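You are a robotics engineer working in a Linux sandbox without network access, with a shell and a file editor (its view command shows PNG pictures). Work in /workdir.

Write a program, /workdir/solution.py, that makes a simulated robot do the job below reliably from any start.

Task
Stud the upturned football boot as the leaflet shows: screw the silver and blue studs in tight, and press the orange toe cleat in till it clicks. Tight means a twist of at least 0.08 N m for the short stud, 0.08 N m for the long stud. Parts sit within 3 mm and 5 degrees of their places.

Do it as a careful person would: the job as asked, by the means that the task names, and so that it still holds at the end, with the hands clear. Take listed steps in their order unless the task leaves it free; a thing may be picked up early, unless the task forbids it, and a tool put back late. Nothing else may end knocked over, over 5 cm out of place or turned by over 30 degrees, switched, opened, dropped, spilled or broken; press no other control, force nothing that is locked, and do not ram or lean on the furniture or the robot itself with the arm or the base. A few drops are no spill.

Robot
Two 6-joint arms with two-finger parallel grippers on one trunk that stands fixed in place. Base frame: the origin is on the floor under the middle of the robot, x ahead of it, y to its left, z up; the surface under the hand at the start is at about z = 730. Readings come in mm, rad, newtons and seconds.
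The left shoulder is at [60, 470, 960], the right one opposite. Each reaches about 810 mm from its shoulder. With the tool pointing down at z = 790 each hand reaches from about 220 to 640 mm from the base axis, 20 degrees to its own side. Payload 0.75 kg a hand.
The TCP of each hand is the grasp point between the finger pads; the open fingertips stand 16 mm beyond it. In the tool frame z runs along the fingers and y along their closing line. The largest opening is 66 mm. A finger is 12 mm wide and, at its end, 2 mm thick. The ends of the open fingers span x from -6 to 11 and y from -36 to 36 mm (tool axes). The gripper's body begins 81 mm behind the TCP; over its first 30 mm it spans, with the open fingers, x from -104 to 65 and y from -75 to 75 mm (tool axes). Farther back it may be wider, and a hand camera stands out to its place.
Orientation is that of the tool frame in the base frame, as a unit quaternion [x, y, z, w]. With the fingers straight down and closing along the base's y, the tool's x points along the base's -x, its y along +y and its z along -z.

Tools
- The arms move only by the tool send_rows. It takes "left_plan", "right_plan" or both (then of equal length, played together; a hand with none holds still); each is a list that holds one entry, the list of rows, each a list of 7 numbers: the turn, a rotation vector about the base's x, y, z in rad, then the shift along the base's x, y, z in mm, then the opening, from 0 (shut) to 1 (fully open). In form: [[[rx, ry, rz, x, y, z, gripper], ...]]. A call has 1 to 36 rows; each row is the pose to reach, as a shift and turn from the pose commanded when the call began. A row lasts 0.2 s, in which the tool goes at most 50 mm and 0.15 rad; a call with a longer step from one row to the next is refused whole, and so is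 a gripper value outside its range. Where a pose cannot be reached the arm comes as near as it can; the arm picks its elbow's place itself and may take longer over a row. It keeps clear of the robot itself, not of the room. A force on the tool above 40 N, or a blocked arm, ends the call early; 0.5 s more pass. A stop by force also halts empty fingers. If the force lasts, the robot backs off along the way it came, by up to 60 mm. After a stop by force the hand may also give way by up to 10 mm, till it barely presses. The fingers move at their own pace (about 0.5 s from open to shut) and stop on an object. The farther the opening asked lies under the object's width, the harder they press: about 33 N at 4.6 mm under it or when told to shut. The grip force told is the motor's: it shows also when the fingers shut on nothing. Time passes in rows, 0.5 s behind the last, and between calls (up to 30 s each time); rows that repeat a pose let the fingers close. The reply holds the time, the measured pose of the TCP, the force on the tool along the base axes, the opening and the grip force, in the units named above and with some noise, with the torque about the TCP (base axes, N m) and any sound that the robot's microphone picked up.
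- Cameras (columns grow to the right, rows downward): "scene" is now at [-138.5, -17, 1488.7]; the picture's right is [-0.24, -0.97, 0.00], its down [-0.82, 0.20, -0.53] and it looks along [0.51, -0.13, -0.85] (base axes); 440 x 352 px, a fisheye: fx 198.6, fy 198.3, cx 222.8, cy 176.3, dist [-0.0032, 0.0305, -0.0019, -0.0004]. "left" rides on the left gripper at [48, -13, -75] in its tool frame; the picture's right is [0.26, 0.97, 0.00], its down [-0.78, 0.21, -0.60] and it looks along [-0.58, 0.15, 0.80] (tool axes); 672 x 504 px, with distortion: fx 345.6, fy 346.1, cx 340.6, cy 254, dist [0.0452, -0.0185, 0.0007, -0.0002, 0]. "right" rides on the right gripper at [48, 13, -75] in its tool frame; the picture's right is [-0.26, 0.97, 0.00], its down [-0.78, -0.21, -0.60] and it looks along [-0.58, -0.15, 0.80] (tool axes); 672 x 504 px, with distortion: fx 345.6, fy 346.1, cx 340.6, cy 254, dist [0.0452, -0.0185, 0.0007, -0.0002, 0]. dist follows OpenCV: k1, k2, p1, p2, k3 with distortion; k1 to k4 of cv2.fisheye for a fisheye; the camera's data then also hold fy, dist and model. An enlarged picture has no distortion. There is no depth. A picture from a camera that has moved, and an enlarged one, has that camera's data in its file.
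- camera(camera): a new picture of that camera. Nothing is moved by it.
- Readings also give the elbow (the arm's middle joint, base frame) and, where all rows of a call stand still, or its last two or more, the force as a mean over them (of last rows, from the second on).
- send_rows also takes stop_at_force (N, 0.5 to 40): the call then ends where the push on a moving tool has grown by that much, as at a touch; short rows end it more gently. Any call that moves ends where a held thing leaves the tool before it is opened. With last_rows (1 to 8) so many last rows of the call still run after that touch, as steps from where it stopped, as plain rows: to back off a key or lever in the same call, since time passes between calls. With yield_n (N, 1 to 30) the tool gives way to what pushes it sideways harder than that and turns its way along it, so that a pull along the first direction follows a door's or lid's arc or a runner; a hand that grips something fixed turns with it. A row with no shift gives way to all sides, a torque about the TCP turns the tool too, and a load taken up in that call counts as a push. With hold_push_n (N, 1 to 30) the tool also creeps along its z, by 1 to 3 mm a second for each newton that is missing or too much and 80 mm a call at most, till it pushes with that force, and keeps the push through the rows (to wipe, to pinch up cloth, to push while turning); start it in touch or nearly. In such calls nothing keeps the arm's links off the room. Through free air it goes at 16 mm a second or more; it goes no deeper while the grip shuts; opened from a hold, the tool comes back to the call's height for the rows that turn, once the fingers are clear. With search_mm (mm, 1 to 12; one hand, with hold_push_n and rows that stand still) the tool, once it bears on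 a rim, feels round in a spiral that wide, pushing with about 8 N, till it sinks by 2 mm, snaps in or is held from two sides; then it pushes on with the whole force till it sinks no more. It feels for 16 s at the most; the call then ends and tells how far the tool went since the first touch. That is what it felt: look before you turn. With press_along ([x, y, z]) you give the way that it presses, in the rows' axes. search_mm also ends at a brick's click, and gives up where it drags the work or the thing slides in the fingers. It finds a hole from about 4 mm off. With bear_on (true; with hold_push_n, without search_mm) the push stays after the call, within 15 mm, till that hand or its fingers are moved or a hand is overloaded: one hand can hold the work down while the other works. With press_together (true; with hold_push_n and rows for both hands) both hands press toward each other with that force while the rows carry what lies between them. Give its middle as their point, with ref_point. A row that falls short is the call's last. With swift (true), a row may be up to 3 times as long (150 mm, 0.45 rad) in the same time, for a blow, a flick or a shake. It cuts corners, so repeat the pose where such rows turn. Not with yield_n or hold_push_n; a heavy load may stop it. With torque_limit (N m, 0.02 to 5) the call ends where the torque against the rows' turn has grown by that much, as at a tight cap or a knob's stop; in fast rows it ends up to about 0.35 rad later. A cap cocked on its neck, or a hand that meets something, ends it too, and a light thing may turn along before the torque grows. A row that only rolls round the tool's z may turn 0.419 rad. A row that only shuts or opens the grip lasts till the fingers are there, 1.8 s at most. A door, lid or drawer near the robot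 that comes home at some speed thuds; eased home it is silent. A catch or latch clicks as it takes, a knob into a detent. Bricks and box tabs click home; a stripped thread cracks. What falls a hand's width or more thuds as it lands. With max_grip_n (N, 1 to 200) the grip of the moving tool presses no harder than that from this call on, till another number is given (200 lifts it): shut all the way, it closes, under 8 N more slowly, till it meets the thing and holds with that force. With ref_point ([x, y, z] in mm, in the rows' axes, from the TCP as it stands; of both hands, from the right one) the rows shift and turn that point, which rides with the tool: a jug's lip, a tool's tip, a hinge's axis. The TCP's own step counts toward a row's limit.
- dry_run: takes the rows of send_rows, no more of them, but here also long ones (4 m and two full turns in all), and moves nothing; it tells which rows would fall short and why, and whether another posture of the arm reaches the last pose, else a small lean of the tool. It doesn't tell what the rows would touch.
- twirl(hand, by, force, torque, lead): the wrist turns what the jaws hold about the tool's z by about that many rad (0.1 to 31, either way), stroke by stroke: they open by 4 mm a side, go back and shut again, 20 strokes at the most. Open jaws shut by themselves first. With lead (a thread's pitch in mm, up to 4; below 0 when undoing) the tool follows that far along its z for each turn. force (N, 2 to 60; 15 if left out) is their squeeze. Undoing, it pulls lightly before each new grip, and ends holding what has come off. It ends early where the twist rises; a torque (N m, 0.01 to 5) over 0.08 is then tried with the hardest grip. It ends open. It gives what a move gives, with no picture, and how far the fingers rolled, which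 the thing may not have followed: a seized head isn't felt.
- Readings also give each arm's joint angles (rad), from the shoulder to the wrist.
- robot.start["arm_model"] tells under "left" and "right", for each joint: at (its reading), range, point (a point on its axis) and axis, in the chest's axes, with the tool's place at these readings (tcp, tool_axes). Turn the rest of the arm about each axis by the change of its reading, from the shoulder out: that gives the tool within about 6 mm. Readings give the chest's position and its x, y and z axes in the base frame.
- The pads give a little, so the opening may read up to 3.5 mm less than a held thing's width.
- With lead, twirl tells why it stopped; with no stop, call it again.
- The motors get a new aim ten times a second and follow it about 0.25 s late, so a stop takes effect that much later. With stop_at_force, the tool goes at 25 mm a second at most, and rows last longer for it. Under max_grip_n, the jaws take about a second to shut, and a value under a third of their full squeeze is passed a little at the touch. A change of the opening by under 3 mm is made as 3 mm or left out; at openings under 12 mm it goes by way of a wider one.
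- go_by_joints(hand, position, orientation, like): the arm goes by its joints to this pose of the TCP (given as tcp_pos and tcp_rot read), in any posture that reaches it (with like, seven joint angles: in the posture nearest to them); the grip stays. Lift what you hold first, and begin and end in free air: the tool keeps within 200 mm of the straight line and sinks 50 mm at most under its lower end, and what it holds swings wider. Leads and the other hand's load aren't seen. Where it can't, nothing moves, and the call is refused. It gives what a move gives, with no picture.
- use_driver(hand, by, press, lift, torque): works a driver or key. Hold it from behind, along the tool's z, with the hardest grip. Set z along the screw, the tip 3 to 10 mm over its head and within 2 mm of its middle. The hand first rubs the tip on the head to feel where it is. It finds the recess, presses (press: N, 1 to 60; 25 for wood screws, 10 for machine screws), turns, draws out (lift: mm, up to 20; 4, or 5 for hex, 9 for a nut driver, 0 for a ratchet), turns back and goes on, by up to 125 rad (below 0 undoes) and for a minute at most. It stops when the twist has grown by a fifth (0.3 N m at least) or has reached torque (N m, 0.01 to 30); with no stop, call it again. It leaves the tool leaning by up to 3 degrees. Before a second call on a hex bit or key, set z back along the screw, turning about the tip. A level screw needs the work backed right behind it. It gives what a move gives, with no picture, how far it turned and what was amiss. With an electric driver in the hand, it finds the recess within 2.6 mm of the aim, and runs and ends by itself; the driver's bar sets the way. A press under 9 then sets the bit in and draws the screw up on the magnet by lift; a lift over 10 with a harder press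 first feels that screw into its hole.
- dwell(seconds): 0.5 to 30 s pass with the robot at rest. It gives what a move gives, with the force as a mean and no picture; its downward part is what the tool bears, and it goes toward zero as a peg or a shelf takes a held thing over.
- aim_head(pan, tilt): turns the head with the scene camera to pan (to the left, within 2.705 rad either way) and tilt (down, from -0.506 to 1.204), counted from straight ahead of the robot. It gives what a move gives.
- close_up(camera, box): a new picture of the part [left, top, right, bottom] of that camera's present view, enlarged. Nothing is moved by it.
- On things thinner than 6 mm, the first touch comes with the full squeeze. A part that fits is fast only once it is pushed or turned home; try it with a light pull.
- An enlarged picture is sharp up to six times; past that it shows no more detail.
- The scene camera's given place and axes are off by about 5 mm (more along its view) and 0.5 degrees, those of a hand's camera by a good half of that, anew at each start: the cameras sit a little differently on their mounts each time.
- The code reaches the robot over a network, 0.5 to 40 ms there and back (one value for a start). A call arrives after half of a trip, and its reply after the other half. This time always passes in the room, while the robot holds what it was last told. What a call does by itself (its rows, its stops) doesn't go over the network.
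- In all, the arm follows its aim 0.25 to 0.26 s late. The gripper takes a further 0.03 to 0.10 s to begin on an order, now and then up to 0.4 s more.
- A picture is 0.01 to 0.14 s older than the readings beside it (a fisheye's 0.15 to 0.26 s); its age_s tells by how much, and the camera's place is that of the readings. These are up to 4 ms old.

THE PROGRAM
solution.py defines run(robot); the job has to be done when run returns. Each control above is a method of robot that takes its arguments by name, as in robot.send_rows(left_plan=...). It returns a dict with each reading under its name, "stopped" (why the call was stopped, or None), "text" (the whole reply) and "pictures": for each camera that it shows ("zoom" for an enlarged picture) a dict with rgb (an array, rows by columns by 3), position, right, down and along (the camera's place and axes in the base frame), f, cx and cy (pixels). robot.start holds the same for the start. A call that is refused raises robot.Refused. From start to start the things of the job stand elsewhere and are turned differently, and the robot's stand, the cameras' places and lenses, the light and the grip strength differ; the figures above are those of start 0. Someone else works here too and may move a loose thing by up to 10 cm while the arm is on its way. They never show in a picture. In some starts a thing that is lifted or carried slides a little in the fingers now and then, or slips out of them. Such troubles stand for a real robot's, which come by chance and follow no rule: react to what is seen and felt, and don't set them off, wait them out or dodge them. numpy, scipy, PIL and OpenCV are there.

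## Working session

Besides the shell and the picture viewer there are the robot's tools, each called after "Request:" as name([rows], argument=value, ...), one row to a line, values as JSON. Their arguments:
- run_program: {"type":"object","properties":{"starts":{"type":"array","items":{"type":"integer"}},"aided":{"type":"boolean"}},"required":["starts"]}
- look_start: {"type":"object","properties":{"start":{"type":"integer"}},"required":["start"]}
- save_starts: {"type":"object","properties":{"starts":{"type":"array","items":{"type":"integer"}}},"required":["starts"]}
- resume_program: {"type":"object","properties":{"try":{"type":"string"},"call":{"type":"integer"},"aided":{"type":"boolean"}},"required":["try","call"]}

Start 0 reads:
t: 0.0
left_tcp_pos: [315.8, 160.6, 1055.0]
left_tcp_rot: [0.001, 1.0, 0.004, -0.004]
left_ft_force: [-0.9, 0.0, 0.8]
left_moment: [0.02, 0.0, 0.0]
left_width: 66.0
left_finger_force: 0.0
left_joint angles: [0.88, 0.15, 0.0, 1.396, 0.0, 1.606, 0.878]
left_elbow: [126.0, 389.9, 1248.0]
right_tcp_pos: [336.6, -707.9, 1064.8]
right_tcp_rot: [0.0, 1.0, 0.011, -0.013]
right_ft_force: [0.9, -0.2, 0.6]
right_moment: [0.04, 0.03, -0.04]
right_width: 66.0
right_finger_force: 0.1
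right_joint angles: [-0.71, 0.042, 0.0, 1.506, 0.0, 1.63, -0.71]
right_elbow: [113.9, -516.9, 1257.0]
chest position: [0.1, 0.0, 960.0]
chest axes: [[1.0, 0.0, 0.0], [0.0, 1.0, 0.0], [0.0, 0.0, 1.0]]
head pan, tilt: [-0.243, 1.014]
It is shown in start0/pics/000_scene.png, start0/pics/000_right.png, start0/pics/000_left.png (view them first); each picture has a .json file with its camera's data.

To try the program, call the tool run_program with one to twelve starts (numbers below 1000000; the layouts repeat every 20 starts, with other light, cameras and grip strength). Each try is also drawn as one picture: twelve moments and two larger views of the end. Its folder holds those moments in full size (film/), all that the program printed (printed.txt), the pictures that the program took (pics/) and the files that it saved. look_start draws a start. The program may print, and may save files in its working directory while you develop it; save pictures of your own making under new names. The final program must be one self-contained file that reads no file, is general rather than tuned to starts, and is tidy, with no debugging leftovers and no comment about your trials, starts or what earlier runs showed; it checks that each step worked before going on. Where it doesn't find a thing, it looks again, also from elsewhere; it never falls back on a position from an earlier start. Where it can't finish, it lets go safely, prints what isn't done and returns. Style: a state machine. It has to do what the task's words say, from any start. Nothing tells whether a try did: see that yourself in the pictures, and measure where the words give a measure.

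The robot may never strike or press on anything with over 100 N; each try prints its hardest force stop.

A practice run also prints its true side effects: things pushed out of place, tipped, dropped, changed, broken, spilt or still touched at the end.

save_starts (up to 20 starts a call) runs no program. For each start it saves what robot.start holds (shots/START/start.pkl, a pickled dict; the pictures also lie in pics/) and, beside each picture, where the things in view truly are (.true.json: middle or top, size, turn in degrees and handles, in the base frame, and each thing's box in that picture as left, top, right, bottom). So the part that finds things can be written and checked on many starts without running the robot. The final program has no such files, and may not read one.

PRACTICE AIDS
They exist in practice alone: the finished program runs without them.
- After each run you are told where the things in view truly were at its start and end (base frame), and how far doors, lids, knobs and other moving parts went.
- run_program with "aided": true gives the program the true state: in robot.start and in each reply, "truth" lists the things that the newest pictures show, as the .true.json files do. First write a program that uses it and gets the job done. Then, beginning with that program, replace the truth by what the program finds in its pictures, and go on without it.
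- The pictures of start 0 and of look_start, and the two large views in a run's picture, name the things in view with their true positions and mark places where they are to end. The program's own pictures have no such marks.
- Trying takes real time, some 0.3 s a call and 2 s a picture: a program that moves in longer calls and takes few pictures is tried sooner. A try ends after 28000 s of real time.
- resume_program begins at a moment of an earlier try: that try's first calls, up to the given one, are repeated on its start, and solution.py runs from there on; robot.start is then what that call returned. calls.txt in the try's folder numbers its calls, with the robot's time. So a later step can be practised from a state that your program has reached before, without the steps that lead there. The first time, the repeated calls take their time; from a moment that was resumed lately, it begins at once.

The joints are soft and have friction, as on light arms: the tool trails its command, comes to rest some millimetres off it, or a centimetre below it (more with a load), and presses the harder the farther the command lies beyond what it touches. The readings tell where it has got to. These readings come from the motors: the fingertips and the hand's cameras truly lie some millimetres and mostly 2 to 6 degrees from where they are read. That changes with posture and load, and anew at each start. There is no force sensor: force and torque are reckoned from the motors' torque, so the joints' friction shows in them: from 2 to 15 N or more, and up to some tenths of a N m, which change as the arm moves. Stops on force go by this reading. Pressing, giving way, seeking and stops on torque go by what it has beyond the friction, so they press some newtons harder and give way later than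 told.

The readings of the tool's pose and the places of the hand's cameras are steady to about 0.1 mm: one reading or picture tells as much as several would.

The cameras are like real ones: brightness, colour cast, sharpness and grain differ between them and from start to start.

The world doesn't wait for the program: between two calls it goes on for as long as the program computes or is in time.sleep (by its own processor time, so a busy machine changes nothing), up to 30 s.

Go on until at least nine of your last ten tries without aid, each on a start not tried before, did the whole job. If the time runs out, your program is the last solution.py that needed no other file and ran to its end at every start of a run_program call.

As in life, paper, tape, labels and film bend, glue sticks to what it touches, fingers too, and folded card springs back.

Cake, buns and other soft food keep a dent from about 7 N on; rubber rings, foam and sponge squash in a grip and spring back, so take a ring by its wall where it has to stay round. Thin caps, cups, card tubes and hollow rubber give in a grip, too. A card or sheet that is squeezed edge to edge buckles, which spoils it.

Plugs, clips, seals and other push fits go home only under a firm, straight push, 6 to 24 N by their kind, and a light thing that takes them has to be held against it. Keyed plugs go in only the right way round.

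```bash
cd /workdir && ls -laR . | head -50 && cat start0/pics/*.json
```

```text
.:
total 16
drwxr-xr-x  4 agent agent 4096 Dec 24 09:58 .
drwxr-xr-x 22 root  root  4096 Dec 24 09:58 ..
drwxr-xr-x  2 agent agent 4096 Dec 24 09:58 pics
drwxr-xr-x  3 agent agent 4096 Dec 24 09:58 start0

./pics:
total 8
drwxr-xr-x 2 agent agent 4096 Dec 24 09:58 .
drwxr-xr-x 4 agent agent 4096 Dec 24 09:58 ..

./start0:
total 12
drwxr-xr-x 3 agent agent 4096 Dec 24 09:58 .
drwxr-xr-x 4 agent agent 4096 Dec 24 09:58 ..
drwxr-xr-x 2 agent agent 4096 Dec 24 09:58 pics

./start0/pics:
total 988
drwxr-xr-x 2 agent agent   4096 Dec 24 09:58 .
drwxr-xr-x 3 agent agent   4096 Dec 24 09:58 ..
-rw-r--r-- 1 agent agent    274 Jan  1  1970 000_left.json
-rw-r--r-- 1 agent agent 390377 Jan  1  1970 000_left.png
-rw-r--r-- 1 agent agent    274 Jan  1  1970 000_right.json
-rw-r--r-- 1 agent agent 386134 Jan  1  1970 000_right.png
-rw-r--r-- 1 agent agent    275 Jan  1  1970 000_scene.json
-rw-r--r-- 1 agent agent 208130 Jan  1  1970 000_scene.png
{"position": [267.5, 147.3, 1130.7], "right": [-0.2563, 0.9666, 0.0098], "down": [0.7792, 0.2006, 0.5938], "along": [0.572, 0.1598, -0.8046], "f": 345.6, "cx": 340.6, "cy": 254.0, "fy": 346.1, "dist": [0.0452, -0.0185, 0.0007, -0.0002, 0], "model": "radial", "age_s": 0.036}{"position": [289.6, -697.4, 1140.9], "right": [0.2543, 0.967, 0.0154], "down": [0.7909, -0.2171, 0.5722], "along": [0.5568, -0.1335, -0.82], "f": 345.6, "cx": 340.6, "cy": 254.0, "fy": 346.1, "dist": [0.0452, -0.0185, 0.0007, -0.0002, 0], "model": "radial", "age_s": 0.037}{"position": [-138.5, -17.0, 1488.7], "right": [-0.2406, -0.9706, 0.0], "down": [-0.8243, 0.2043, -0.5279], "along": [0.5124, -0.127, -0.8493], "f": 198.6, "cx": 222.8, "cy": 176.3, "fy": 198.3, "dist": [-0.0032, 0.0305, -0.0019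, -0.0004], "model": "fisheye", "age_s": 0.183}
```

View /workdir/start0/pics/000_scene.png

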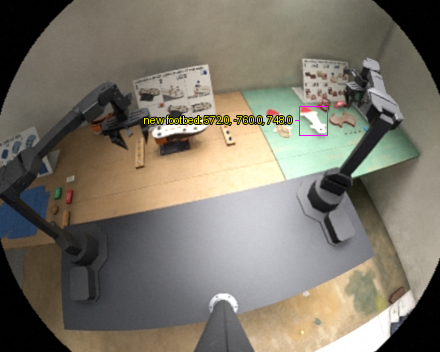

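View /workdir/start0/pics/000_right.png

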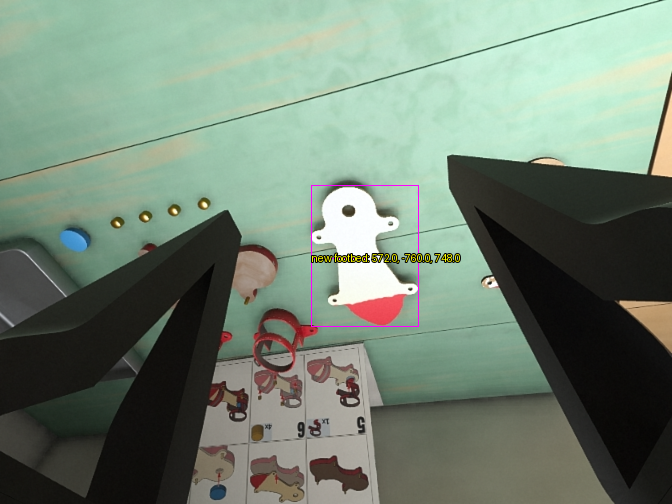

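View /workdir/start0/pics/000_left.png

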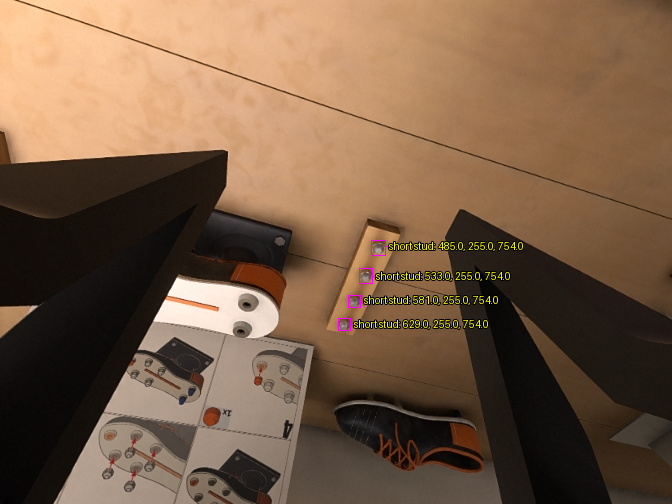

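Request:
save_starts(starts=[0,1,2,3,4,5,6,7,8,9,10,11,12,13,14,15,16,17,18,19])

```text
shots/0: start.pkl, pics/000_scene.true.json, pics/000_right.true.json, pics/000_left.true.json
shots/1: start.pkl, pics/000_scene.true.json, pics/000_right.true.json, pics/000_left.true.json
shots/2: start.pkl, pics/000_scene.true.json, pics/000_right.true.json, pics/000_left.true.json
shots/3: start.pkl, pics/000_scene.true.json, pics/000_right.true.json, pics/000_left.true.json
shots/4: start.pkl, pics/000_scene.true.json, pics/000_right.true.json, pics/000_left.true.json
shots/5: start.pkl, pics/000_scene.true.json, pics/000_right.true.json, pics/000_left.true.json
shots/6: start.pkl, pics/000_scene.true.json, pics/000_right.true.json, pics/000_left.true.json
shots/7: start.pkl, pics/000_scene.true.json, pics/000_right.true.json, pics/000_left.true.json
shots/8: start.pkl, pics/000_scene.true.json, pics/000_right.true.json, pics/000_left.true.json
shots/9: start.pkl, pics/000_scene.true.json, pics/000_right.true.json, pics/000_left.true.json
shots/10: start.pkl, pics/000_scene.true.json, pics/000_right.true.json, pics/000_left.true.json
shots/11: start.pkl, pics/000_scene.true.json, pics/000_right.true.json, pics/000_left.true.json
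shots/12: start.pkl, pics/000_scene.true.json, pics/000_right.true.json, pics/000_left.true.json
shots/13: start.pkl, pics/000_scene.true.json, pics/000_right.true.json, pics/000_left.true.json
shots/14: start.pkl, pics/000_scene.true.json, pics/000_right.true.json, pics/000_left.true.json
shots/15: start.pkl, pics/000_scene.true.json, pics/000_right.true.json, pics/000_left.true.json
shots/16: start.pkl, pics/000_scene.true.json, pics/000_right.true.json, pics/000_left.true.json
shots/17: start.pkl, pics/000_scene.true.json, pics/000_right.true.json, pics/000_left.true.json
shots/18: start.pkl, pics/000_scene.true.json, pics/000_right.true.json, pics/000_left.true.json
shots/19: start.pkl, pics/000_scene.true.json, pics/000_right.true.json, pics/000_left.true.json
```

Request:
look_start(start=1)

```text
t: 0.0
left_tcp_pos: [318.3, 727.8, 1057.1]
left_tcp_rot: [0.0, 1.0, -0.013, -0.013]
left_ft_force: [0.5, 0.3, 0.0]
left_moment: [-0.01, -0.06, 0.01]
left_width: 66.1
left_finger_force: 0.0
left_joint angles: [-0.784, 0.042, 0.0, 1.529, 0.0, 1.607, -0.785]
left_elbow: [110.9, 520.9, 1256.9]
right_tcp_pos: [316.8, -157.8, 1069.6]
right_tcp_rot: [-0.001, 1.0, -0.003, -0.003]
right_ft_force: [-0.1, -0.1, -0.6]
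right_moment: [0.03, 0.01, 0.01]
right_width: 66.1
right_finger_force: 0.2
right_joint angles: [0.883, 0.162, 0.0, 1.333, 0.0, 1.656, 0.88]
right_elbow: [127.9, -387.0, 1246.8]
chest position: [-0.1, -0.0, 960.0]
chest axes: [[1.0, 0.0, 0.0], [0.0, 1.0, 0.0], [0.0, 0.0, 1.0]]
head pan, tilt: [0.283, 0.464]
pictures: runs/002_start1/pics/000_scene.png, runs/002_start1/pics/000_right.png, runs/002_start1/pics/000_left.png
```

```bash
cd /workdir && ls shots/0 shots/0/pics && cat shots/0/pics/*.true.json && python3 -c "
import pickle
d=pickle.load(open('shots/0/start.pkl','rb'))
for k,v in d.items():
    if k=='pictures':
        for c,p in v.items(): print(c,{a:(b if a!='rgb' else b.shape) for a,b in p.items()})
    else: print(k,':',v)
"; nproc; free -g; python3 -V; pip list 2>/dev/null
```

```text
shots/0:
pics
start.pkl

shots/0/pics:
000_left.json
000_left.png
000_left.true.json
000_right.json
000_right.png
000_right.true.json
000_scene.json
000_scene.png
000_scene.true.json
{"time_s": 0.0, "things": [{"name": "short stud", "centre": [485.0, 255.0, 754.0], "size": [16.0, 18.0, 18.0], "yaw": -90.0, "tilt": 0, "foot_top_z": [744.0, 763.0], "box": [371, 240, 385, 255]}, {"name": "short stud", "centre": [533.0, 255.0, 754.0], "size": [16.0, 18.0, 18.0], "yaw": -90.0, "tilt": 0, "foot_top_z": [744.0, 763.0], "box": [359, 268, 372, 283]}, {"name": "short stud", "centre": [581.0, 255.0, 754.0], "size": [16.0, 18.0, 18.0], "yaw": -90.0, "tilt": 0, "foot_top_z": [744.0, 763.0], "box": [348, 295, 360, 307]}, {"name": "short stud", "centre": [629.0, 255.0, 754.0], "size": [16.0, 18.0, 18.0], "yaw": -90.0, "tilt": 0, "foot_top_z": [744.0, 763.0], "box": [338, 318, 350, 330]}, {"name": "new footbed", "centre": [572.0, -760.0, 748.0], "size": [245.0, 137.0, 5.0], "yaw": 0.0, "tilt":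 0, "foot_top_z": [746.0, 751.0]}]}{"time_s": 0.0, "things": [{"name": "short stud", "centre": [485.0, 255.0, 754.0], "size": [16.0, 18.0, 18.0], "yaw": -90.0, "tilt": 0, "foot_top_z": [744.0, 763.0]}, {"name": "short stud", "centre": [533.0, 255.0, 754.0], "size": [16.0, 18.0, 18.0], "yaw": -90.0, "tilt": 0, "foot_top_z": [744.0, 763.0]}, {"name": "short stud", "centre": [581.0, 255.0, 754.0], "size": [16.0, 18.0, 18.0], "yaw": -90.0, "tilt": 0, "foot_top_z": [744.0, 763.0]}, {"name": "short stud", "centre": [629.0, 255.0, 754.0], "size": [16.0, 18.0, 18.0], "yaw": -90.0, "tilt": 0, "foot_top_z": [744.0, 763.0]}, {"name": "new footbed", "centre": [572.0, -760.0, 748.0], "size": [245.0, 137.0, 5.0], "yaw": 0.0, "tilt": 0, "foot_top_z": [746.0, 751.0], "box": [311, 185, 418, 326]}]}{"time_s": 0.0, "things": [{"name": "short stud", "centre": [485.0, 255.0, 754.0], "size": [16.0, 18.0, 18.0], "yaw": -90.0, "tilt": 0, "foot_top_z": [744.0, 763.0]}, {"name": "short stud", "centre": [533.0, 255.0, 754.0], "size": [16.0, 18.0, 18.0], "yaw": -90.0, "tilt": 0, "foot_top_z": [744.0, 763.0]}, {"name": "short stud", "centre": [581.0, 255.0, 754.0], "size": [16.0, 18.0, 18.0], "yaw": -90.0, "tilt": 0, "foot_top_z": [744.0, 763.0]}, {"name": "short stud", "centre": [629.0, 255.0, 754.0], "size": [16.0, 18.0, 18.0], "yaw": -90.0, "tilt": 0, "foot_top_z": [744.0, 763.0]}, {"name": "new footbed", "centre": [572.0, -760.0, 748.0], "size": [245.0, 137.0, 5.0], "yaw": 0.0, "tilt": 0, "foot_top_z": [746.0, 751.0], "box": [299, 106, 327, 135]}]}stopped : None
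text : t: 0.0
left_tcp_pos: [315.8, 160.6, 1055.0]
left_tcp_rot: [0.001, 1.0, 0.004, -0.004]
left_ft_force: [-0.9, 0.0, 0.8]
left_moment: [0.02, 0.0, 0.0]
left_width: 66.0
left_finger_force: 0.0
left_joint angles: [0.88, 0.15, 0.0, 1.396, 0.0, 1.606, 0.878]
left_elbow: [126.0, 389.9, 1248.0]
right_tcp_pos: [336.6, -707.9, 1064.8]
right_tcp_rot: [0.0, 1.0, 0.011, -0.013]
right_ft_force: [0.9, -0.2, 0.6]
right_moment: [0.04, 0.03, -0.04]
right_width: 66.0
right_finger_force: 0.1
right_joint angles: [-0.71, 0.042, 0.0, 1.506, 0.0, 1.63, -0.71]
right_elbow: [113.9, -516.9, 1257.0]
chest position: [0.1, 0.0, 960.0]
chest axes: [[1.0, 0.0, 0.0], [0.0, 1.0, 0.0], [0.0, 0.0, 1.0]]
head pan, tilt: [-0.243, 1.014]
t : 0.0
left_tcp_pos : [315.8, 160.6, 1055.0]
left_tcp_rot : [0.001, 1.0, 0.004, -0.004]
left_ft_force : [-0.9, 0.0, 0.8]
left_moment : [0.02, 0.0, 0.0]
left_width : 66.0
left_finger_force : 0.0
left_joint angles : [0.88, 0.15, 0.0, 1.396, 0.0, 1.606, 0.878]
left_elbow : [126.0, 389.9, 1248.0]
right_tcp_pos : [336.6, -707.9, 1064.8]
right_tcp_rot : [0.0, 1.0, 0.011, -0.013]
right_ft_force : [0.9, -0.2, 0.6]
right_moment : [0.04, 0.03, -0.04]
right_width : 66.0
right_finger_force : 0.1
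right_joint angles : [-0.71, 0.042, 0.0, 1.506, 0.0, 1.63, -0.71]
right_elbow : [113.9, -516.9, 1257.0]
chest position : [0.1, 0.0, 960.0]
chest axes : [[1.0, 0.0, 0.0], [0.0, 1.0, 0.0], [0.0, 0.0, 1.0]]
head pan, tilt : [-0.243, 1.014]
scene {'position': array([-138.5,  -17. , 1488.7]), 'right': array([-0.2406, -0.9706,  0.    ]), 'down': array([-0.8243,  0.2043, -0.5279]), 'along': array([ 0.5124, -0.127 , -0.8493]), 'f': 198.6, 'cx': 222.8, 'cy': 176.3, 'fy': 198.3, 'dist': array([-0.0032,  0.0305, -0.0019, -0.0004]), 'model': 'fisheye', 'age_s': 0.183, 'rgb': (352, 440, 3)}
right {'position': array([ 289.6, -697.4, 1140.9]), 'right': array([0.2543, 0.967 , 0.0154]), 'down': array([ 0.7909, -0.2171,  0.5722]), 'along': array([ 0.5568, -0.1335, -0.82  ]), 'f': 345.6, 'cx': 340.6, 'cy': 254.0, 'fy': 346.1, 'dist': array([ 0.0452, -0.0185,  0.0007, -0.0002,  0.    ]), 'model': 'radial', 'age_s': 0.037, 'rgb': (504, 672, 3)}
left {'position': array([ 267.5,  147.3, 1130.7]), 'right': array([-0.2563,  0.9666,  0.0098]), 'down': array([0.7792, 0.2006, 0.5938]), 'along': array([ 0.572 ,  0.1598, -0.8046]), 'f': 345.6, 'cx': 340.6, 'cy': 254.0, 'fy': 346.1, 'dist': array([ 0.0452, -0.0185,  0.0007, -0.0002,  0.    ]), 'model': 'radial', 'age_s': 0.036, 'rgb': (504, 672, 3)}
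arm_model : {'left': {'at': [0.88, 0.1501, 0.0, 1.39696, 0.00017, 1.60658, 0.87755], 'range': [[-3.05433, 3.05433], [-1.81514, 1.22173], [0.0, 0.0], [0.03491, 3.10669], [-3.05433, 3.05433], [-1.8326, 2.19911], [-3.05433, 3.05433]], 'point': [[60.0, 470.0, -48.0], [60.0, 470.0, 0.0], [60.0, 470.0, 0.0], [126.1, 390.0, 287.7], [253.5, 235.9, 292.5], [317.2, 158.9, 294.9], [316.4, 159.8, 190.1]], 'axis': [[0.0, 0.0, -1.0], [0.7708, 0.6371, 0.0], [0.0, 0.0, 0.0], [0.7708, 0.6371, 0.0], [-0.6369, 0.7706, -0.0238], [0.7708, 0.6371, -0.0002], [0.0078, -0.009, 0.9999]], 'slides': [False, False, False, False, False, False, False], 'tcp': [315.7, 160.7, 95.1], 'tool_axes': [[-1.0, 0.0017, 0.007], [0.0018, 1.0, 0.009], [-0.007, 0.009, -0.9999]]}, 'right': {'at': [-0.71052, 0.04102, 0.0, 1.50604, -0.00017, 1.62979, -0.71122], 'range': [[-3.05433, 3.05433], [-1.81514, 1.22173], [0.0, 0.0], [0.03491, 3.10669], [-3.05433, 3.05433], [-1.8326, 2.19911], [-3.05433, 3.05433]], 'point': [[60.0, -470.0, -48.1], [60.0, -470.0, 0.0], [60.0, -470.0, 0.0], [114.4, -516.8, 297.3], [266.0, -647.3, 302.0], [341.8, -712.5, 304.4], [338.9, -710.1, 199.7]], 'axis': [[0.0, 0.0, 1.0], [0.6523, 0.758, 0.0], [0.0, 0.0, 0.0], [0.6523, 0.758, 0.0], [0.7578, -0.6521, 0.0236], [0.6523, 0.758, -0.0002], [-0.027, 0.0229, -0.9994]], 'slides': [False, False, False, False, False, False, False], 'tcp': [336.5, -707.9, 104.8], 'tool_axes': [[-0.9997, -0.0001, 0.0262], [0.0005, 0.9997, 0.0229], [-0.0262, 0.0229, -0.9994]]}}
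2
               total        used        free      shared  buff/cache   available
Mem:               3           0           3           0           0           3
Swap:              0           0           0
Python 3.13.15
```

View /workdir/runs/002_start1/pics/000_scene.png

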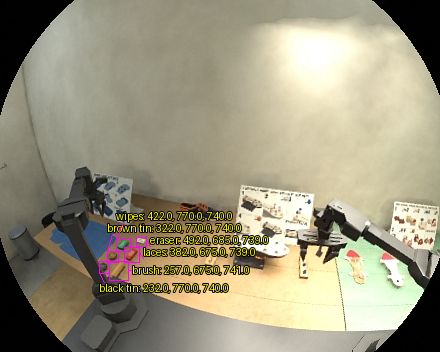

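View /workdir/runs/002_start1/pics/000_right.png

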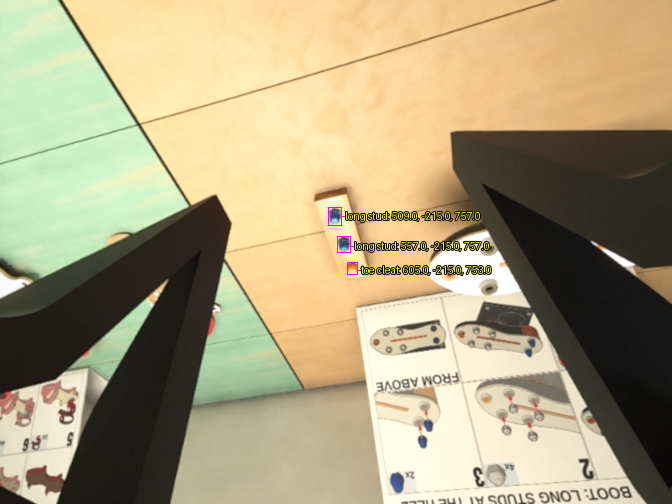

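```bash
cd /workdir && python3 -c "
import json,pickle
for s in range(20):
    d=pickle.load(open(f'shots/{s}/start.pkl','rb'))
    print('==',s,d['left_tcp_pos'],d['right_tcp_pos'],d['head pan, tilt'],d['pictures']['scene']['position'])
    t=json.load(open(f'shots/{s}/pics/000_scene.true.json'))
    for th in t['things']:
        if any(k in th['name'] for k in ['stud','cleat','boot','leaf','last','rack']): print('   ',{k:v for k,v in th.items() if k!='box'})
"
python3 -c "
import cv2,numpy as np
ims=[cv2.imread(f'/workdir/shots/{s}/pics/000_scene.png') for s in range(20)]
g=np.vstack([np.hstack(ims[i*4:i*4+4]) for i in range(5)])
cv2.imwrite('/workdir/pics/scenes.png',g)
"
```

```text
== 0 [315.8, 160.6, 1055.0] [336.6, -707.9, 1064.8] [-0.243, 1.014] [-138.5  -17.  1488.7]
    {'name': 'short stud', 'centre': [485.0, 255.0, 754.0], 'size': [16.0, 18.0, 18.0], 'yaw': -90.0, 'tilt': 0, 'foot_top_z': [744.0, 763.0]}
    {'name': 'short stud', 'centre': [533.0, 255.0, 754.0], 'size': [16.0, 18.0, 18.0], 'yaw': -90.0, 'tilt': 0, 'foot_top_z': [744.0, 763.0]}
    {'name': 'short stud', 'centre': [581.0, 255.0, 754.0], 'size': [16.0, 18.0, 18.0], 'yaw': -90.0, 'tilt': 0, 'foot_top_z': [744.0, 763.0]}
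    {'name': 'short stud', 'centre': [629.0, 255.0, 754.0], 'size': [16.0, 18.0, 18.0], 'yaw': -90.0, 'tilt': 0, 'foot_top_z': [744.0, 763.0]}
== 1 [318.3, 727.8, 1057.1] [316.8, -157.8, 1069.6] [0.283, 0.464] [-116.    26.6 1535.5]
    {'name': 'long stud', 'centre': [509.0, -215.0, 757.0], 'size': [16.0, 18.0, 24.0], 'yaw': -90.0, 'tilt': 0, 'foot_top_z': [744.0, 769.0]}
    {'name': 'long stud', 'centre': [557.0, -215.0, 757.0], 'size': [16.0, 18.0, 24.0], 'yaw': -90.0, 'tilt': 0, 'foot_top_z': [744.0, 769.0]}
    {'name': 'toe cleat', 'centre': [605.0, -215.0, 753.0], 'size': [16.0, 16.0, 18.0], 'yaw': -90.0, 'tilt': 0, 'foot_top_z': [745.0, 762.0]}
== 2 [316.7, 159.1, 1079.3] [268.8, -108.8, 1083.8] [-0.374, 1.201] [-153.8  -20.9 1476.9]
    {'name': 'short stud', 'centre': [485.0, 255.0, 754.0], 'size': [16.0, 18.0, 18.0], 'yaw': -90.0, 'tilt': 0, 'foot_top_z': [744.0, 763.0]}
    {'name': 'short stud', 'centre': [533.0, 255.0, 754.0], 'size': [16.0, 18.0, 18.0], 'yaw': -90.0, 'tilt': 0, 'foot_top_z': [744.0, 763.0]}
    {'name': 'short stud', 'centre': [581.0, 255.0, 754.0], 'size': [16.0, 18.0, 18.0], 'yaw': -90.0, 'tilt': 0, 'foot_top_z': [744.0, 763.0]}
    {'name': 'short stud', 'centre': [629.0, 255.0, 754.0], 'size': [16.0, 18.0, 18.0], 'yaw': -90.0, 'tilt': 0, 'foot_top_z': [744.0, 763.0]}
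    {'name': 'long stud', 'centre': [509.0, -215.0, 757.0], 'size': [16.0, 18.0, 24.0], 'yaw': -90.0, 'tilt': 0, 'foot_top_z': [744.0, 769.0]}
    {'name': 'long stud', 'centre': [557.0, -215.0, 757.0], 'size': [16.0, 18.0, 24.0], 'yaw': -90.0, 'tilt': 0, 'foot_top_z': [744.0, 769.0]}
    {'name': 'toe cleat', 'centre': [605.0, -215.0, 753.0], 'size': [16.0, 16.0, 18.0], 'yaw': -90.0, 'tilt': 0, 'foot_top_z': [745.0, 762.0]}
== 3 [318.5, 727.8, 1085.4] [332.8, -120.8, 1007.4] [-0.298, 0.981] [-137.4  -21.4 1491.2]
    {'name': 'long stud', 'centre': [509.0, -215.0, 757.0], 'size': [16.0, 18.0, 24.0], 'yaw': -90.0, 'tilt': 0, 'foot_top_z': [744.0, 769.0]}
    {'name': 'long stud', 'centre': [557.0, -215.0, 757.0], 'size': [16.0, 18.0, 24.0], 'yaw': -90.0, 'tilt': 0, 'foot_top_z': [744.0, 769.0]}
    {'name': 'toe cleat', 'centre': [605.0, -215.0, 753.0], 'size': [16.0, 16.0, 18.0], 'yaw': -90.0, 'tilt': 0, 'foot_top_z': [745.0, 762.0]}
== 4 [261.0, 127.1, 1089.0] [274.6, -93.1, 1066.9] [0.3, 0.763] [-125.8   25.1 1508.5]
    {'name': 'short stud', 'centre': [485.0, 255.0, 754.0], 'size': [16.0, 18.0, 18.0], 'yaw': -90.0, 'tilt': 0, 'foot_top_z': [744.0, 763.0]}
    {'name': 'short stud', 'centre': [533.0, 255.0, 754.0], 'size': [16.0, 18.0, 18.0], 'yaw': -90.0, 'tilt': 0, 'foot_top_z': [744.0, 763.0]}
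    {'name': 'short stud', 'centre': [581.0, 255.0, 754.0], 'size': [16.0, 18.0, 18.0], 'yaw': -90.0, 'tilt': 0, 'foot_top_z': [744.0, 763.0]}
    {'name': 'short stud', 'centre': [629.0, 255.0, 754.0], 'size': [16.0, 18.0, 18.0], 'yaw': -90.0, 'tilt': 0, 'foot_top_z': [744.0, 763.0]}
    {'name': 'long stud', 'centre': [509.0, -215.0, 757.0], 'size': [16.0, 18.0, 24.0], 'yaw': -90.0, 'tilt': 0, 'foot_top_z': [744.0, 769.0]}
    {'name': 'long stud', 'centre': [557.0, -215.0, 757.0], 'size': [16.0, 18.0, 24.0], 'yaw': -90.0, 'tilt': 0, 'foot_top_z': [744.0, 769.0]}
    {'name': 'toe cleat', 'centre': [605.0, -215.0, 753.0], 'size': [16.0, 16.0, 18.0], 'yaw': -90.0, 'tilt': 0, 'foot_top_z': [745.0, 762.0]}
== 5 [315.5, 161.0, 1094.8] [320.1, -150.7, 1031.0] [-0.311, 0.515] [-117.8  -28.7 1530.6]
    {'name': 'short stud', 'centre': [485.0, 255.0, 754.0], 'size': [16.0, 18.0, 18.0], 'yaw': -90.0, 'tilt': 0, 'foot_top_z': [744.0, 763.0]}
    {'name': 'short stud', 'centre': [533.0, 255.0, 754.0], 'size': [16.0, 18.0, 18.0], 'yaw': -90.0, 'tilt': 0, 'foot_top_z': [744.0, 763.0]}
    {'name': 'short stud', 'centre': [581.0, 255.0, 754.0], 'size': [16.0, 18.0, 18.0], 'yaw': -90.0, 'tilt': 0, 'foot_top_z': [744.0, 763.0]}
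    {'name': 'short stud', 'centre': [629.0, 255.0, 754.0], 'size': [16.0, 18.0, 18.0], 'yaw': -90.0, 'tilt': 0, 'foot_top_z': [744.0, 763.0]}
    {'name': 'long stud', 'centre': [509.0, -215.0, 757.0], 'size': [16.0, 18.0, 24.0], 'yaw': -90.0, 'tilt': 0, 'foot_top_z': [744.0, 769.0]}
    {'name': 'long stud', 'centre': [557.0, -215.0, 757.0], 'size': [16.0, 18.0, 24.0], 'yaw': -90.0, 'tilt': 0, 'foot_top_z': [744.0, 769.0]}
    {'name': 'toe cleat', 'centre': [605.0, -215.0, 753.0], 'size': [16.0, 16.0, 18.0], 'yaw': -90.0, 'tilt': 0, 'foot_top_z': [745.0, 762.0]}
== 6 [316.2, 725.9, 995.2] [325.1, -140.2, 1007.3] [0.147, 1.166] [-147.9    8.7 1478.9]
    {'name': 'long stud', 'centre': [509.0, -215.0, 757.0], 'size': [16.0, 18.0, 24.0], 'yaw': -90.0, 'tilt': 0, 'foot_top_z': [744.0, 769.0]}
    {'name': 'long stud', 'centre': [557.0, -215.0, 757.0], 'size': [16.0, 18.0, 24.0], 'yaw': -90.0, 'tilt': 0, 'foot_top_z': [744.0, 769.0]}
    {'name': 'toe cleat', 'centre': [605.0, -215.0, 753.0], 'size': [16.0, 16.0, 18.0], 'yaw': -90.0, 'tilt': 0, 'foot_top_z': [745.0, 762.0]}
== 7 [322.9, 146.5, 1029.2] [336.1, -708.2, 1066.6] [-0.264, 0.555] [-117.5  -24.  1527. ]
    {'name': 'short stud', 'centre': [485.0, 255.0, 754.0], 'size': [16.0, 18.0, 18.0], 'yaw': -90.0, 'tilt': 0, 'foot_top_z': [744.0, 763.0]}
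    {'name': 'short stud', 'centre': [533.0, 255.0, 754.0], 'size': [16.0, 18.0, 18.0], 'yaw': -90.0, 'tilt': 0, 'foot_top_z': [744.0, 763.0]}
    {'name': 'short stud', 'centre': [581.0, 255.0, 754.0], 'size': [16.0, 18.0, 18.0], 'yaw': -90.0, 'tilt': 0, 'foot_top_z': [744.0, 763.0]}
    {'name': 'short stud', 'centre': [629.0, 255.0, 754.0], 'size': [16.0, 18.0, 18.0], 'yaw': -90.0, 'tilt': 0, 'foot_top_z': [744.0, 763.0]}
== 8 [316.0, 725.7, 995.6] [334.7, -706.5, 995.7] [-0.155, 0.538] [-115.   -14.4 1528.5]
== 9 [317.9, 727.4, 1064.2] [272.1, -100.7, 1077.4] [-0.185, 0.464] [-113.8  -17.5 1535.4]
    {'name': 'long stud', 'centre': [509.0, -215.0, 757.0], 'size': [16.0, 18.0, 24.0], 'yaw': -90.0, 'tilt': 0, 'foot_top_z': [744.0, 769.0]}
    {'name': 'long stud', 'centre': [557.0, -215.0, 757.0], 'size': [16.0, 18.0, 24.0], 'yaw': -90.0, 'tilt': 0, 'foot_top_z': [744.0, 769.0]}
    {'name': 'toe cleat', 'centre': [605.0, -215.0, 753.0], 'size': [16.0, 16.0, 18.0], 'yaw': -90.0, 'tilt': 0, 'foot_top_z': [745.0, 762.0]}
== 10 [317.1, 726.7, 1019.9] [326.3, -137.8, 1007.2] [0.515, 0.941] [-141.5   37.  1494.1]
    {'name': 'long stud', 'centre': [509.0, -215.0, 757.0], 'size': [16.0, 18.0, 24.0], 'yaw': -90.0, 'tilt': 0, 'foot_top_z': [744.0, 769.0]}
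    {'name': 'long stud', 'centre': [557.0, -215.0, 757.0], 'size': [16.0, 18.0, 24.0], 'yaw': -90.0, 'tilt': 0, 'foot_top_z': [744.0, 769.0]}
    {'name': 'toe cleat', 'centre': [605.0, -215.0, 753.0], 'size': [16.0, 16.0, 18.0], 'yaw': -90.0, 'tilt': 0, 'foot_top_z': [745.0, 762.0]}
== 11 [316.5, 725.9, 995.4] [264.8, -118.2, 1093.8] [0.325, 0.422] [-116.5   30.6 1539.3]
    {'name': 'long stud', 'centre': [509.0, -215.0, 757.0], 'size': [16.0, 18.0, 24.0], 'yaw': -90.0, 'tilt': 0, 'foot_top_z': [744.0, 769.0]}
    {'name': 'long stud', 'centre': [557.0, -215.0, 757.0], 'size': [16.0, 18.0, 24.0], 'yaw': -90.0, 'tilt': 0, 'foot_top_z': [744.0, 769.0]}
    {'name': 'toe cleat', 'centre': [605.0, -215.0, 753.0], 'size': [16.0, 16.0, 18.0], 'yaw': -90.0, 'tilt': 0, 'foot_top_z': [745.0, 762.0]}
== 12 [315.9, 161.6, 1105.0] [327.9, -134.7, 1051.8] [0.024, 0.925] [-130.7    1.8 1495.3]
    {'name': 'short stud', 'centre': [485.0, 255.0, 754.0], 'size': [16.0, 18.0, 18.0], 'yaw': -90.0, 'tilt': 0, 'foot_top_z': [744.0, 763.0]}
    {'name': 'short stud', 'centre': [533.0, 255.0, 754.0], 'size': [16.0, 18.0, 18.0], 'yaw': -90.0, 'tilt': 0, 'foot_top_z': [744.0, 763.0]}
    {'name': 'short stud', 'centre': [581.0, 255.0, 754.0], 'size': [16.0, 18.0, 18.0], 'yaw': -90.0, 'tilt': 0, 'foot_top_z': [744.0, 763.0]}
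    {'name': 'short stud', 'centre': [629.0, 255.0, 754.0], 'size': [16.0, 18.0, 18.0], 'yaw': -90.0, 'tilt': 0, 'foot_top_z': [744.0, 763.0]}
    {'name': 'long stud', 'centre': [509.0, -215.0, 757.0], 'size': [16.0, 18.0, 24.0], 'yaw': -90.0, 'tilt': 0, 'foot_top_z': [744.0, 769.0]}
    {'name': 'long stud', 'centre': [557.0, -215.0, 757.0], 'size': [16.0, 18.0, 24.0], 'yaw': -90.0, 'tilt': 0, 'foot_top_z': [744.0, 769.0]}
    {'name': 'toe cleat', 'centre': [605.0, -215.0, 753.0], 'size': [16.0, 16.0, 18.0], 'yaw': -90.0, 'tilt': 0, 'foot_top_z': [745.0, 762.0]}
== 13 [376.0, 183.8, 1007.1] [330.9, -126.5, 1058.8] [-0.171, 0.482] [-113.9  -16.  1533.8]
    {'name': 'short stud', 'centre': [485.0, 255.0, 754.0], 'size': [16.0, 18.0, 18.0], 'yaw': -90.0, 'tilt': 0, 'foot_top_z': [744.0, 763.0]}
    {'name': 'short stud', 'centre': [533.0, 255.0, 754.0], 'size': [16.0, 18.0, 18.0], 'yaw': -90.0, 'tilt': 0, 'foot_top_z': [744.0, 763.0]}
    {'name': 'short stud', 'centre': [581.0, 255.0, 754.0], 'size': [16.0, 18.0, 18.0], 'yaw': -90.0, 'tilt': 0, 'foot_top_z': [744.0, 763.0]}
    {'name': 'short stud', 'centre': [629.0, 255.0, 754.0], 'size': [16.0, 18.0, 18.0], 'yaw': -90.0, 'tilt': 0, 'foot_top_z': [744.0, 763.0]}
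    {'name': 'long stud', 'centre': [509.0, -215.0, 757.0], 'size': [16.0, 18.0, 24.0], 'yaw': -90.0, 'tilt': 0, 'foot_top_z': [744.0, 769.0]}
    {'name': 'long stud', 'centre': [557.0, -215.0, 757.0], 'size': [16.0, 18.0, 24.0], 'yaw': -90.0, 'tilt': 0, 'foot_top_z': [744.0, 769.0]}
    {'name': 'toe cleat', 'centre': [605.0, -215.0, 753.0], 'size': [16.0, 16.0, 18.0], 'yaw': -90.0, 'tilt': 0, 'foot_top_z': [745.0, 762.0]}
== 14 [373.7, 188.6, 1006.4] [320.5, -150.7, 1044.2] [0.045, 0.632] [-113.5    4.1 1517.3]
    {'name': 'short stud', 'centre': [485.0, 255.0, 754.0], 'size': [16.0, 18.0, 18.0], 'yaw': -90.0, 'tilt': 0, 'foot_top_z': [744.0, 763.0]}
    {'name': 'short stud', 'centre': [533.0, 255.0, 754.0], 'size': [16.0, 18.0, 18.0], 'yaw': -90.0, 'tilt': 0, 'foot_top_z': [744.0, 763.0]}
    {'name': 'short stud', 'centre': [581.0, 255.0, 754.0], 'size': [16.0, 18.0, 18.0], 'yaw': -90.0, 'tilt': 0, 'foot_top_z': [744.0, 763.0]}
    {'name': 'short stud', 'centre': [629.0, 255.0, 754.0], 'size': [16.0, 18.0, 18.0], 'yaw': -90.0, 'tilt': 0, 'foot_top_z': [744.0, 763.0]}
    {'name': 'long stud', 'centre': [509.0, -215.0, 757.0], 'size': [16.0, 18.0, 24.0], 'yaw': -90.0, 'tilt': 0, 'foot_top_z': [744.0, 769.0]}
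    {'name': 'long stud', 'centre': [557.0, -215.0, 757.0], 'size': [16.0, 18.0, 24.0], 'yaw': -90.0, 'tilt': 0, 'foot_top_z': [744.0, 769.0]}
    {'name': 'toe cleat', 'centre': [605.0, -215.0, 753.0], 'size': [16.0, 16.0, 18.0], 'yaw': -90.0, 'tilt': 0, 'foot_top_z': [745.0, 762.0]}
== 15 [361.6, 210.7, 1042.1] [269.2, -107.9, 1074.6] [0.108, 0.756] [-122.4    9.2 1509. ]
    {'name': 'short stud', 'centre': [485.0, 255.0, 754.0], 'size': [16.0, 18.0, 18.0], 'yaw': -90.0, 'tilt': 0, 'foot_top_z': [744.0, 763.0]}
    {'name': 'short stud', 'centre': [533.0, 255.0, 754.0], 'size': [16.0, 18.0, 18.0], 'yaw': -90.0, 'tilt': 0, 'foot_top_z': [744.0, 763.0]}
    {'name': 'short stud', 'centre': [581.0, 255.0, 754.0], 'size': [16.0, 18.0, 18.0], 'yaw': -90.0, 'tilt': 0, 'foot_top_z': [744.0, 763.0]}
    {'name': 'short stud', 'centre': [629.0, 255.0, 754.0], 'size': [16.0, 18.0, 18.0], 'yaw': -90.0, 'tilt': 0, 'foot_top_z': [744.0, 763.0]}
    {'name': 'long stud', 'centre': [509.0, -215.0, 757.0], 'size': [16.0, 18.0, 24.0], 'yaw': -90.0, 'tilt': 0, 'foot_top_z': [744.0, 769.0]}
    {'name': 'long stud', 'centre': [557.0, -215.0, 757.0], 'size': [16.0, 18.0, 24.0], 'yaw': -90.0, 'tilt': 0, 'foot_top_z': [744.0, 769.0]}
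    {'name': 'toe cleat', 'centre': [605.0, -215.0, 753.0], 'size': [16.0, 16.0, 18.0], 'yaw': -90.0, 'tilt': 0, 'foot_top_z': [745.0, 762.0]}
== 16 [316.2, 725.8, 996.2] [334.8, -706.5, 995.3] [0.384, 0.815] [-130.6   30.8 1504.2]
== 17 [325.3, 140.2, 1046.3] [317.5, -156.1, 1033.4] [0.496, 0.998] [-144.    34.1 1490. ]
    {'name': 'short stud', 'centre': [485.0, 255.0, 754.0], 'size': [16.0, 18.0, 18.0], 'yaw': -90.0, 'tilt': 0, 'foot_top_z': [744.0, 763.0]}
    {'name': 'short stud', 'centre': [533.0, 255.0, 754.0], 'size': [16.0, 18.0, 18.0], 'yaw': -90.0, 'tilt': 0, 'foot_top_z': [744.0, 763.0]}
    {'name': 'short stud', 'centre': [581.0, 255.0, 754.0], 'size': [16.0, 18.0, 18.0], 'yaw': -90.0, 'tilt': 0, 'foot_top_z': [744.0, 763.0]}
    {'name': 'short stud', 'centre': [629.0, 255.0, 754.0], 'size': [16.0, 18.0, 18.0], 'yaw': -90.0, 'tilt': 0, 'foot_top_z': [744.0, 763.0]}
    {'name': 'long stud', 'centre': [509.0, -215.0, 757.0], 'size': [16.0, 18.0, 24.0], 'yaw': -90.0, 'tilt': 0, 'foot_top_z': [744.0, 769.0]}
    {'name': 'long stud', 'centre': [557.0, -215.0, 757.0], 'size': [16.0, 18.0, 24.0], 'yaw': -90.0, 'tilt': 0, 'foot_top_z': [744.0, 769.0]}
    {'name': 'toe cleat', 'centre': [605.0, -215.0, 753.0], 'size': [16.0, 16.0, 18.0], 'yaw': -90.0, 'tilt': 0, 'foot_top_z': [745.0, 762.0]}
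== 18 [316.2, 159.0, 1028.9] [269.5, -107.2, 1082.6] [0.159, 0.698] [-120.3   13.9 1514.1]
    {'name': 'short stud', 'centre': [485.0, 255.0, 754.0], 'size': [16.0, 18.0, 18.0], 'yaw': -90.0, 'tilt': 0, 'foot_top_z': [744.0, 763.0]}
    {'name': 'short stud', 'centre': [533.0, 255.0, 754.0], 'size': [16.0, 18.0, 18.0], 'yaw': -90.0, 'tilt': 0, 'foot_top_z': [744.0, 763.0]}
    {'name': 'short stud', 'centre': [581.0, 255.0, 754.0], 'size': [16.0, 18.0, 18.0], 'yaw': -90.0, 'tilt': 0, 'foot_top_z': [744.0, 763.0]}
    {'name': 'short stud', 'centre': [629.0, 255.0, 754.0], 'size': [16.0, 18.0, 18.0], 'yaw': -90.0, 'tilt': 0, 'foot_top_z': [744.0, 763.0]}
    {'name': 'long stud', 'centre': [509.0, -215.0, 757.0], 'size': [16.0, 18.0, 24.0], 'yaw': -90.0, 'tilt': 0, 'foot_top_z': [744.0, 769.0]}
    {'name': 'long stud', 'centre': [557.0, -215.0, 757.0], 'size': [16.0, 18.0, 24.0], 'yaw': -90.0, 'tilt': 0, 'foot_top_z': [744.0, 769.0]}
    {'name': 'toe cleat', 'centre': [605.0, -215.0, 753.0], 'size': [16.0, 16.0, 18.0], 'yaw': -90.0, 'tilt': 0, 'foot_top_z': [745.0, 762.0]}
== 19 [330.9, 127.3, 1053.9] [377.1, -180.5, 1006.7] [0.014, 0.571] [-1.1480e+02  1.3000e+00  1.5256e+03]
    {'name': 'short stud', 'centre': [485.0, 255.0, 754.0], 'size': [16.0, 18.0, 18.0], 'yaw': -90.0, 'tilt': 0, 'foot_top_z': [744.0, 763.0]}
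    {'name': 'short stud', 'centre': [533.0, 255.0, 754.0], 'size': [16.0, 18.0, 18.0], 'yaw': -90.0, 'tilt': 0, 'foot_top_z': [744.0, 763.0]}
    {'name': 'short stud', 'centre': [581.0, 255.0, 754.0], 'size': [16.0, 18.0, 18.0], 'yaw': -90.0, 'tilt': 0, 'foot_top_z': [744.0, 763.0]}
    {'name': 'short stud', 'centre': [629.0, 255.0, 754.0], 'size': [16.0, 18.0, 18.0], 'yaw': -90.0, 'tilt': 0, 'foot_top_z': [744.0, 763.0]}
    {'name': 'long stud', 'centre': [509.0, -215.0, 757.0], 'size': [16.0, 18.0, 24.0], 'yaw': -90.0, 'tilt': 0, 'foot_top_z': [744.0, 769.0]}
    {'name': 'long stud', 'centre': [557.0, -215.0, 757.0], 'size': [16.0, 18.0, 24.0], 'yaw': -90.0, 'tilt': 0, 'foot_top_z': [744.0, 769.0]}
    {'name': 'toe cleat', 'centre': [605.0, -215.0, 753.0], 'size': [16.0, 16.0, 18.0], 'yaw': -90.0, 'tilt': 0, 'foot_top_z': [745.0, 762.0]}
```

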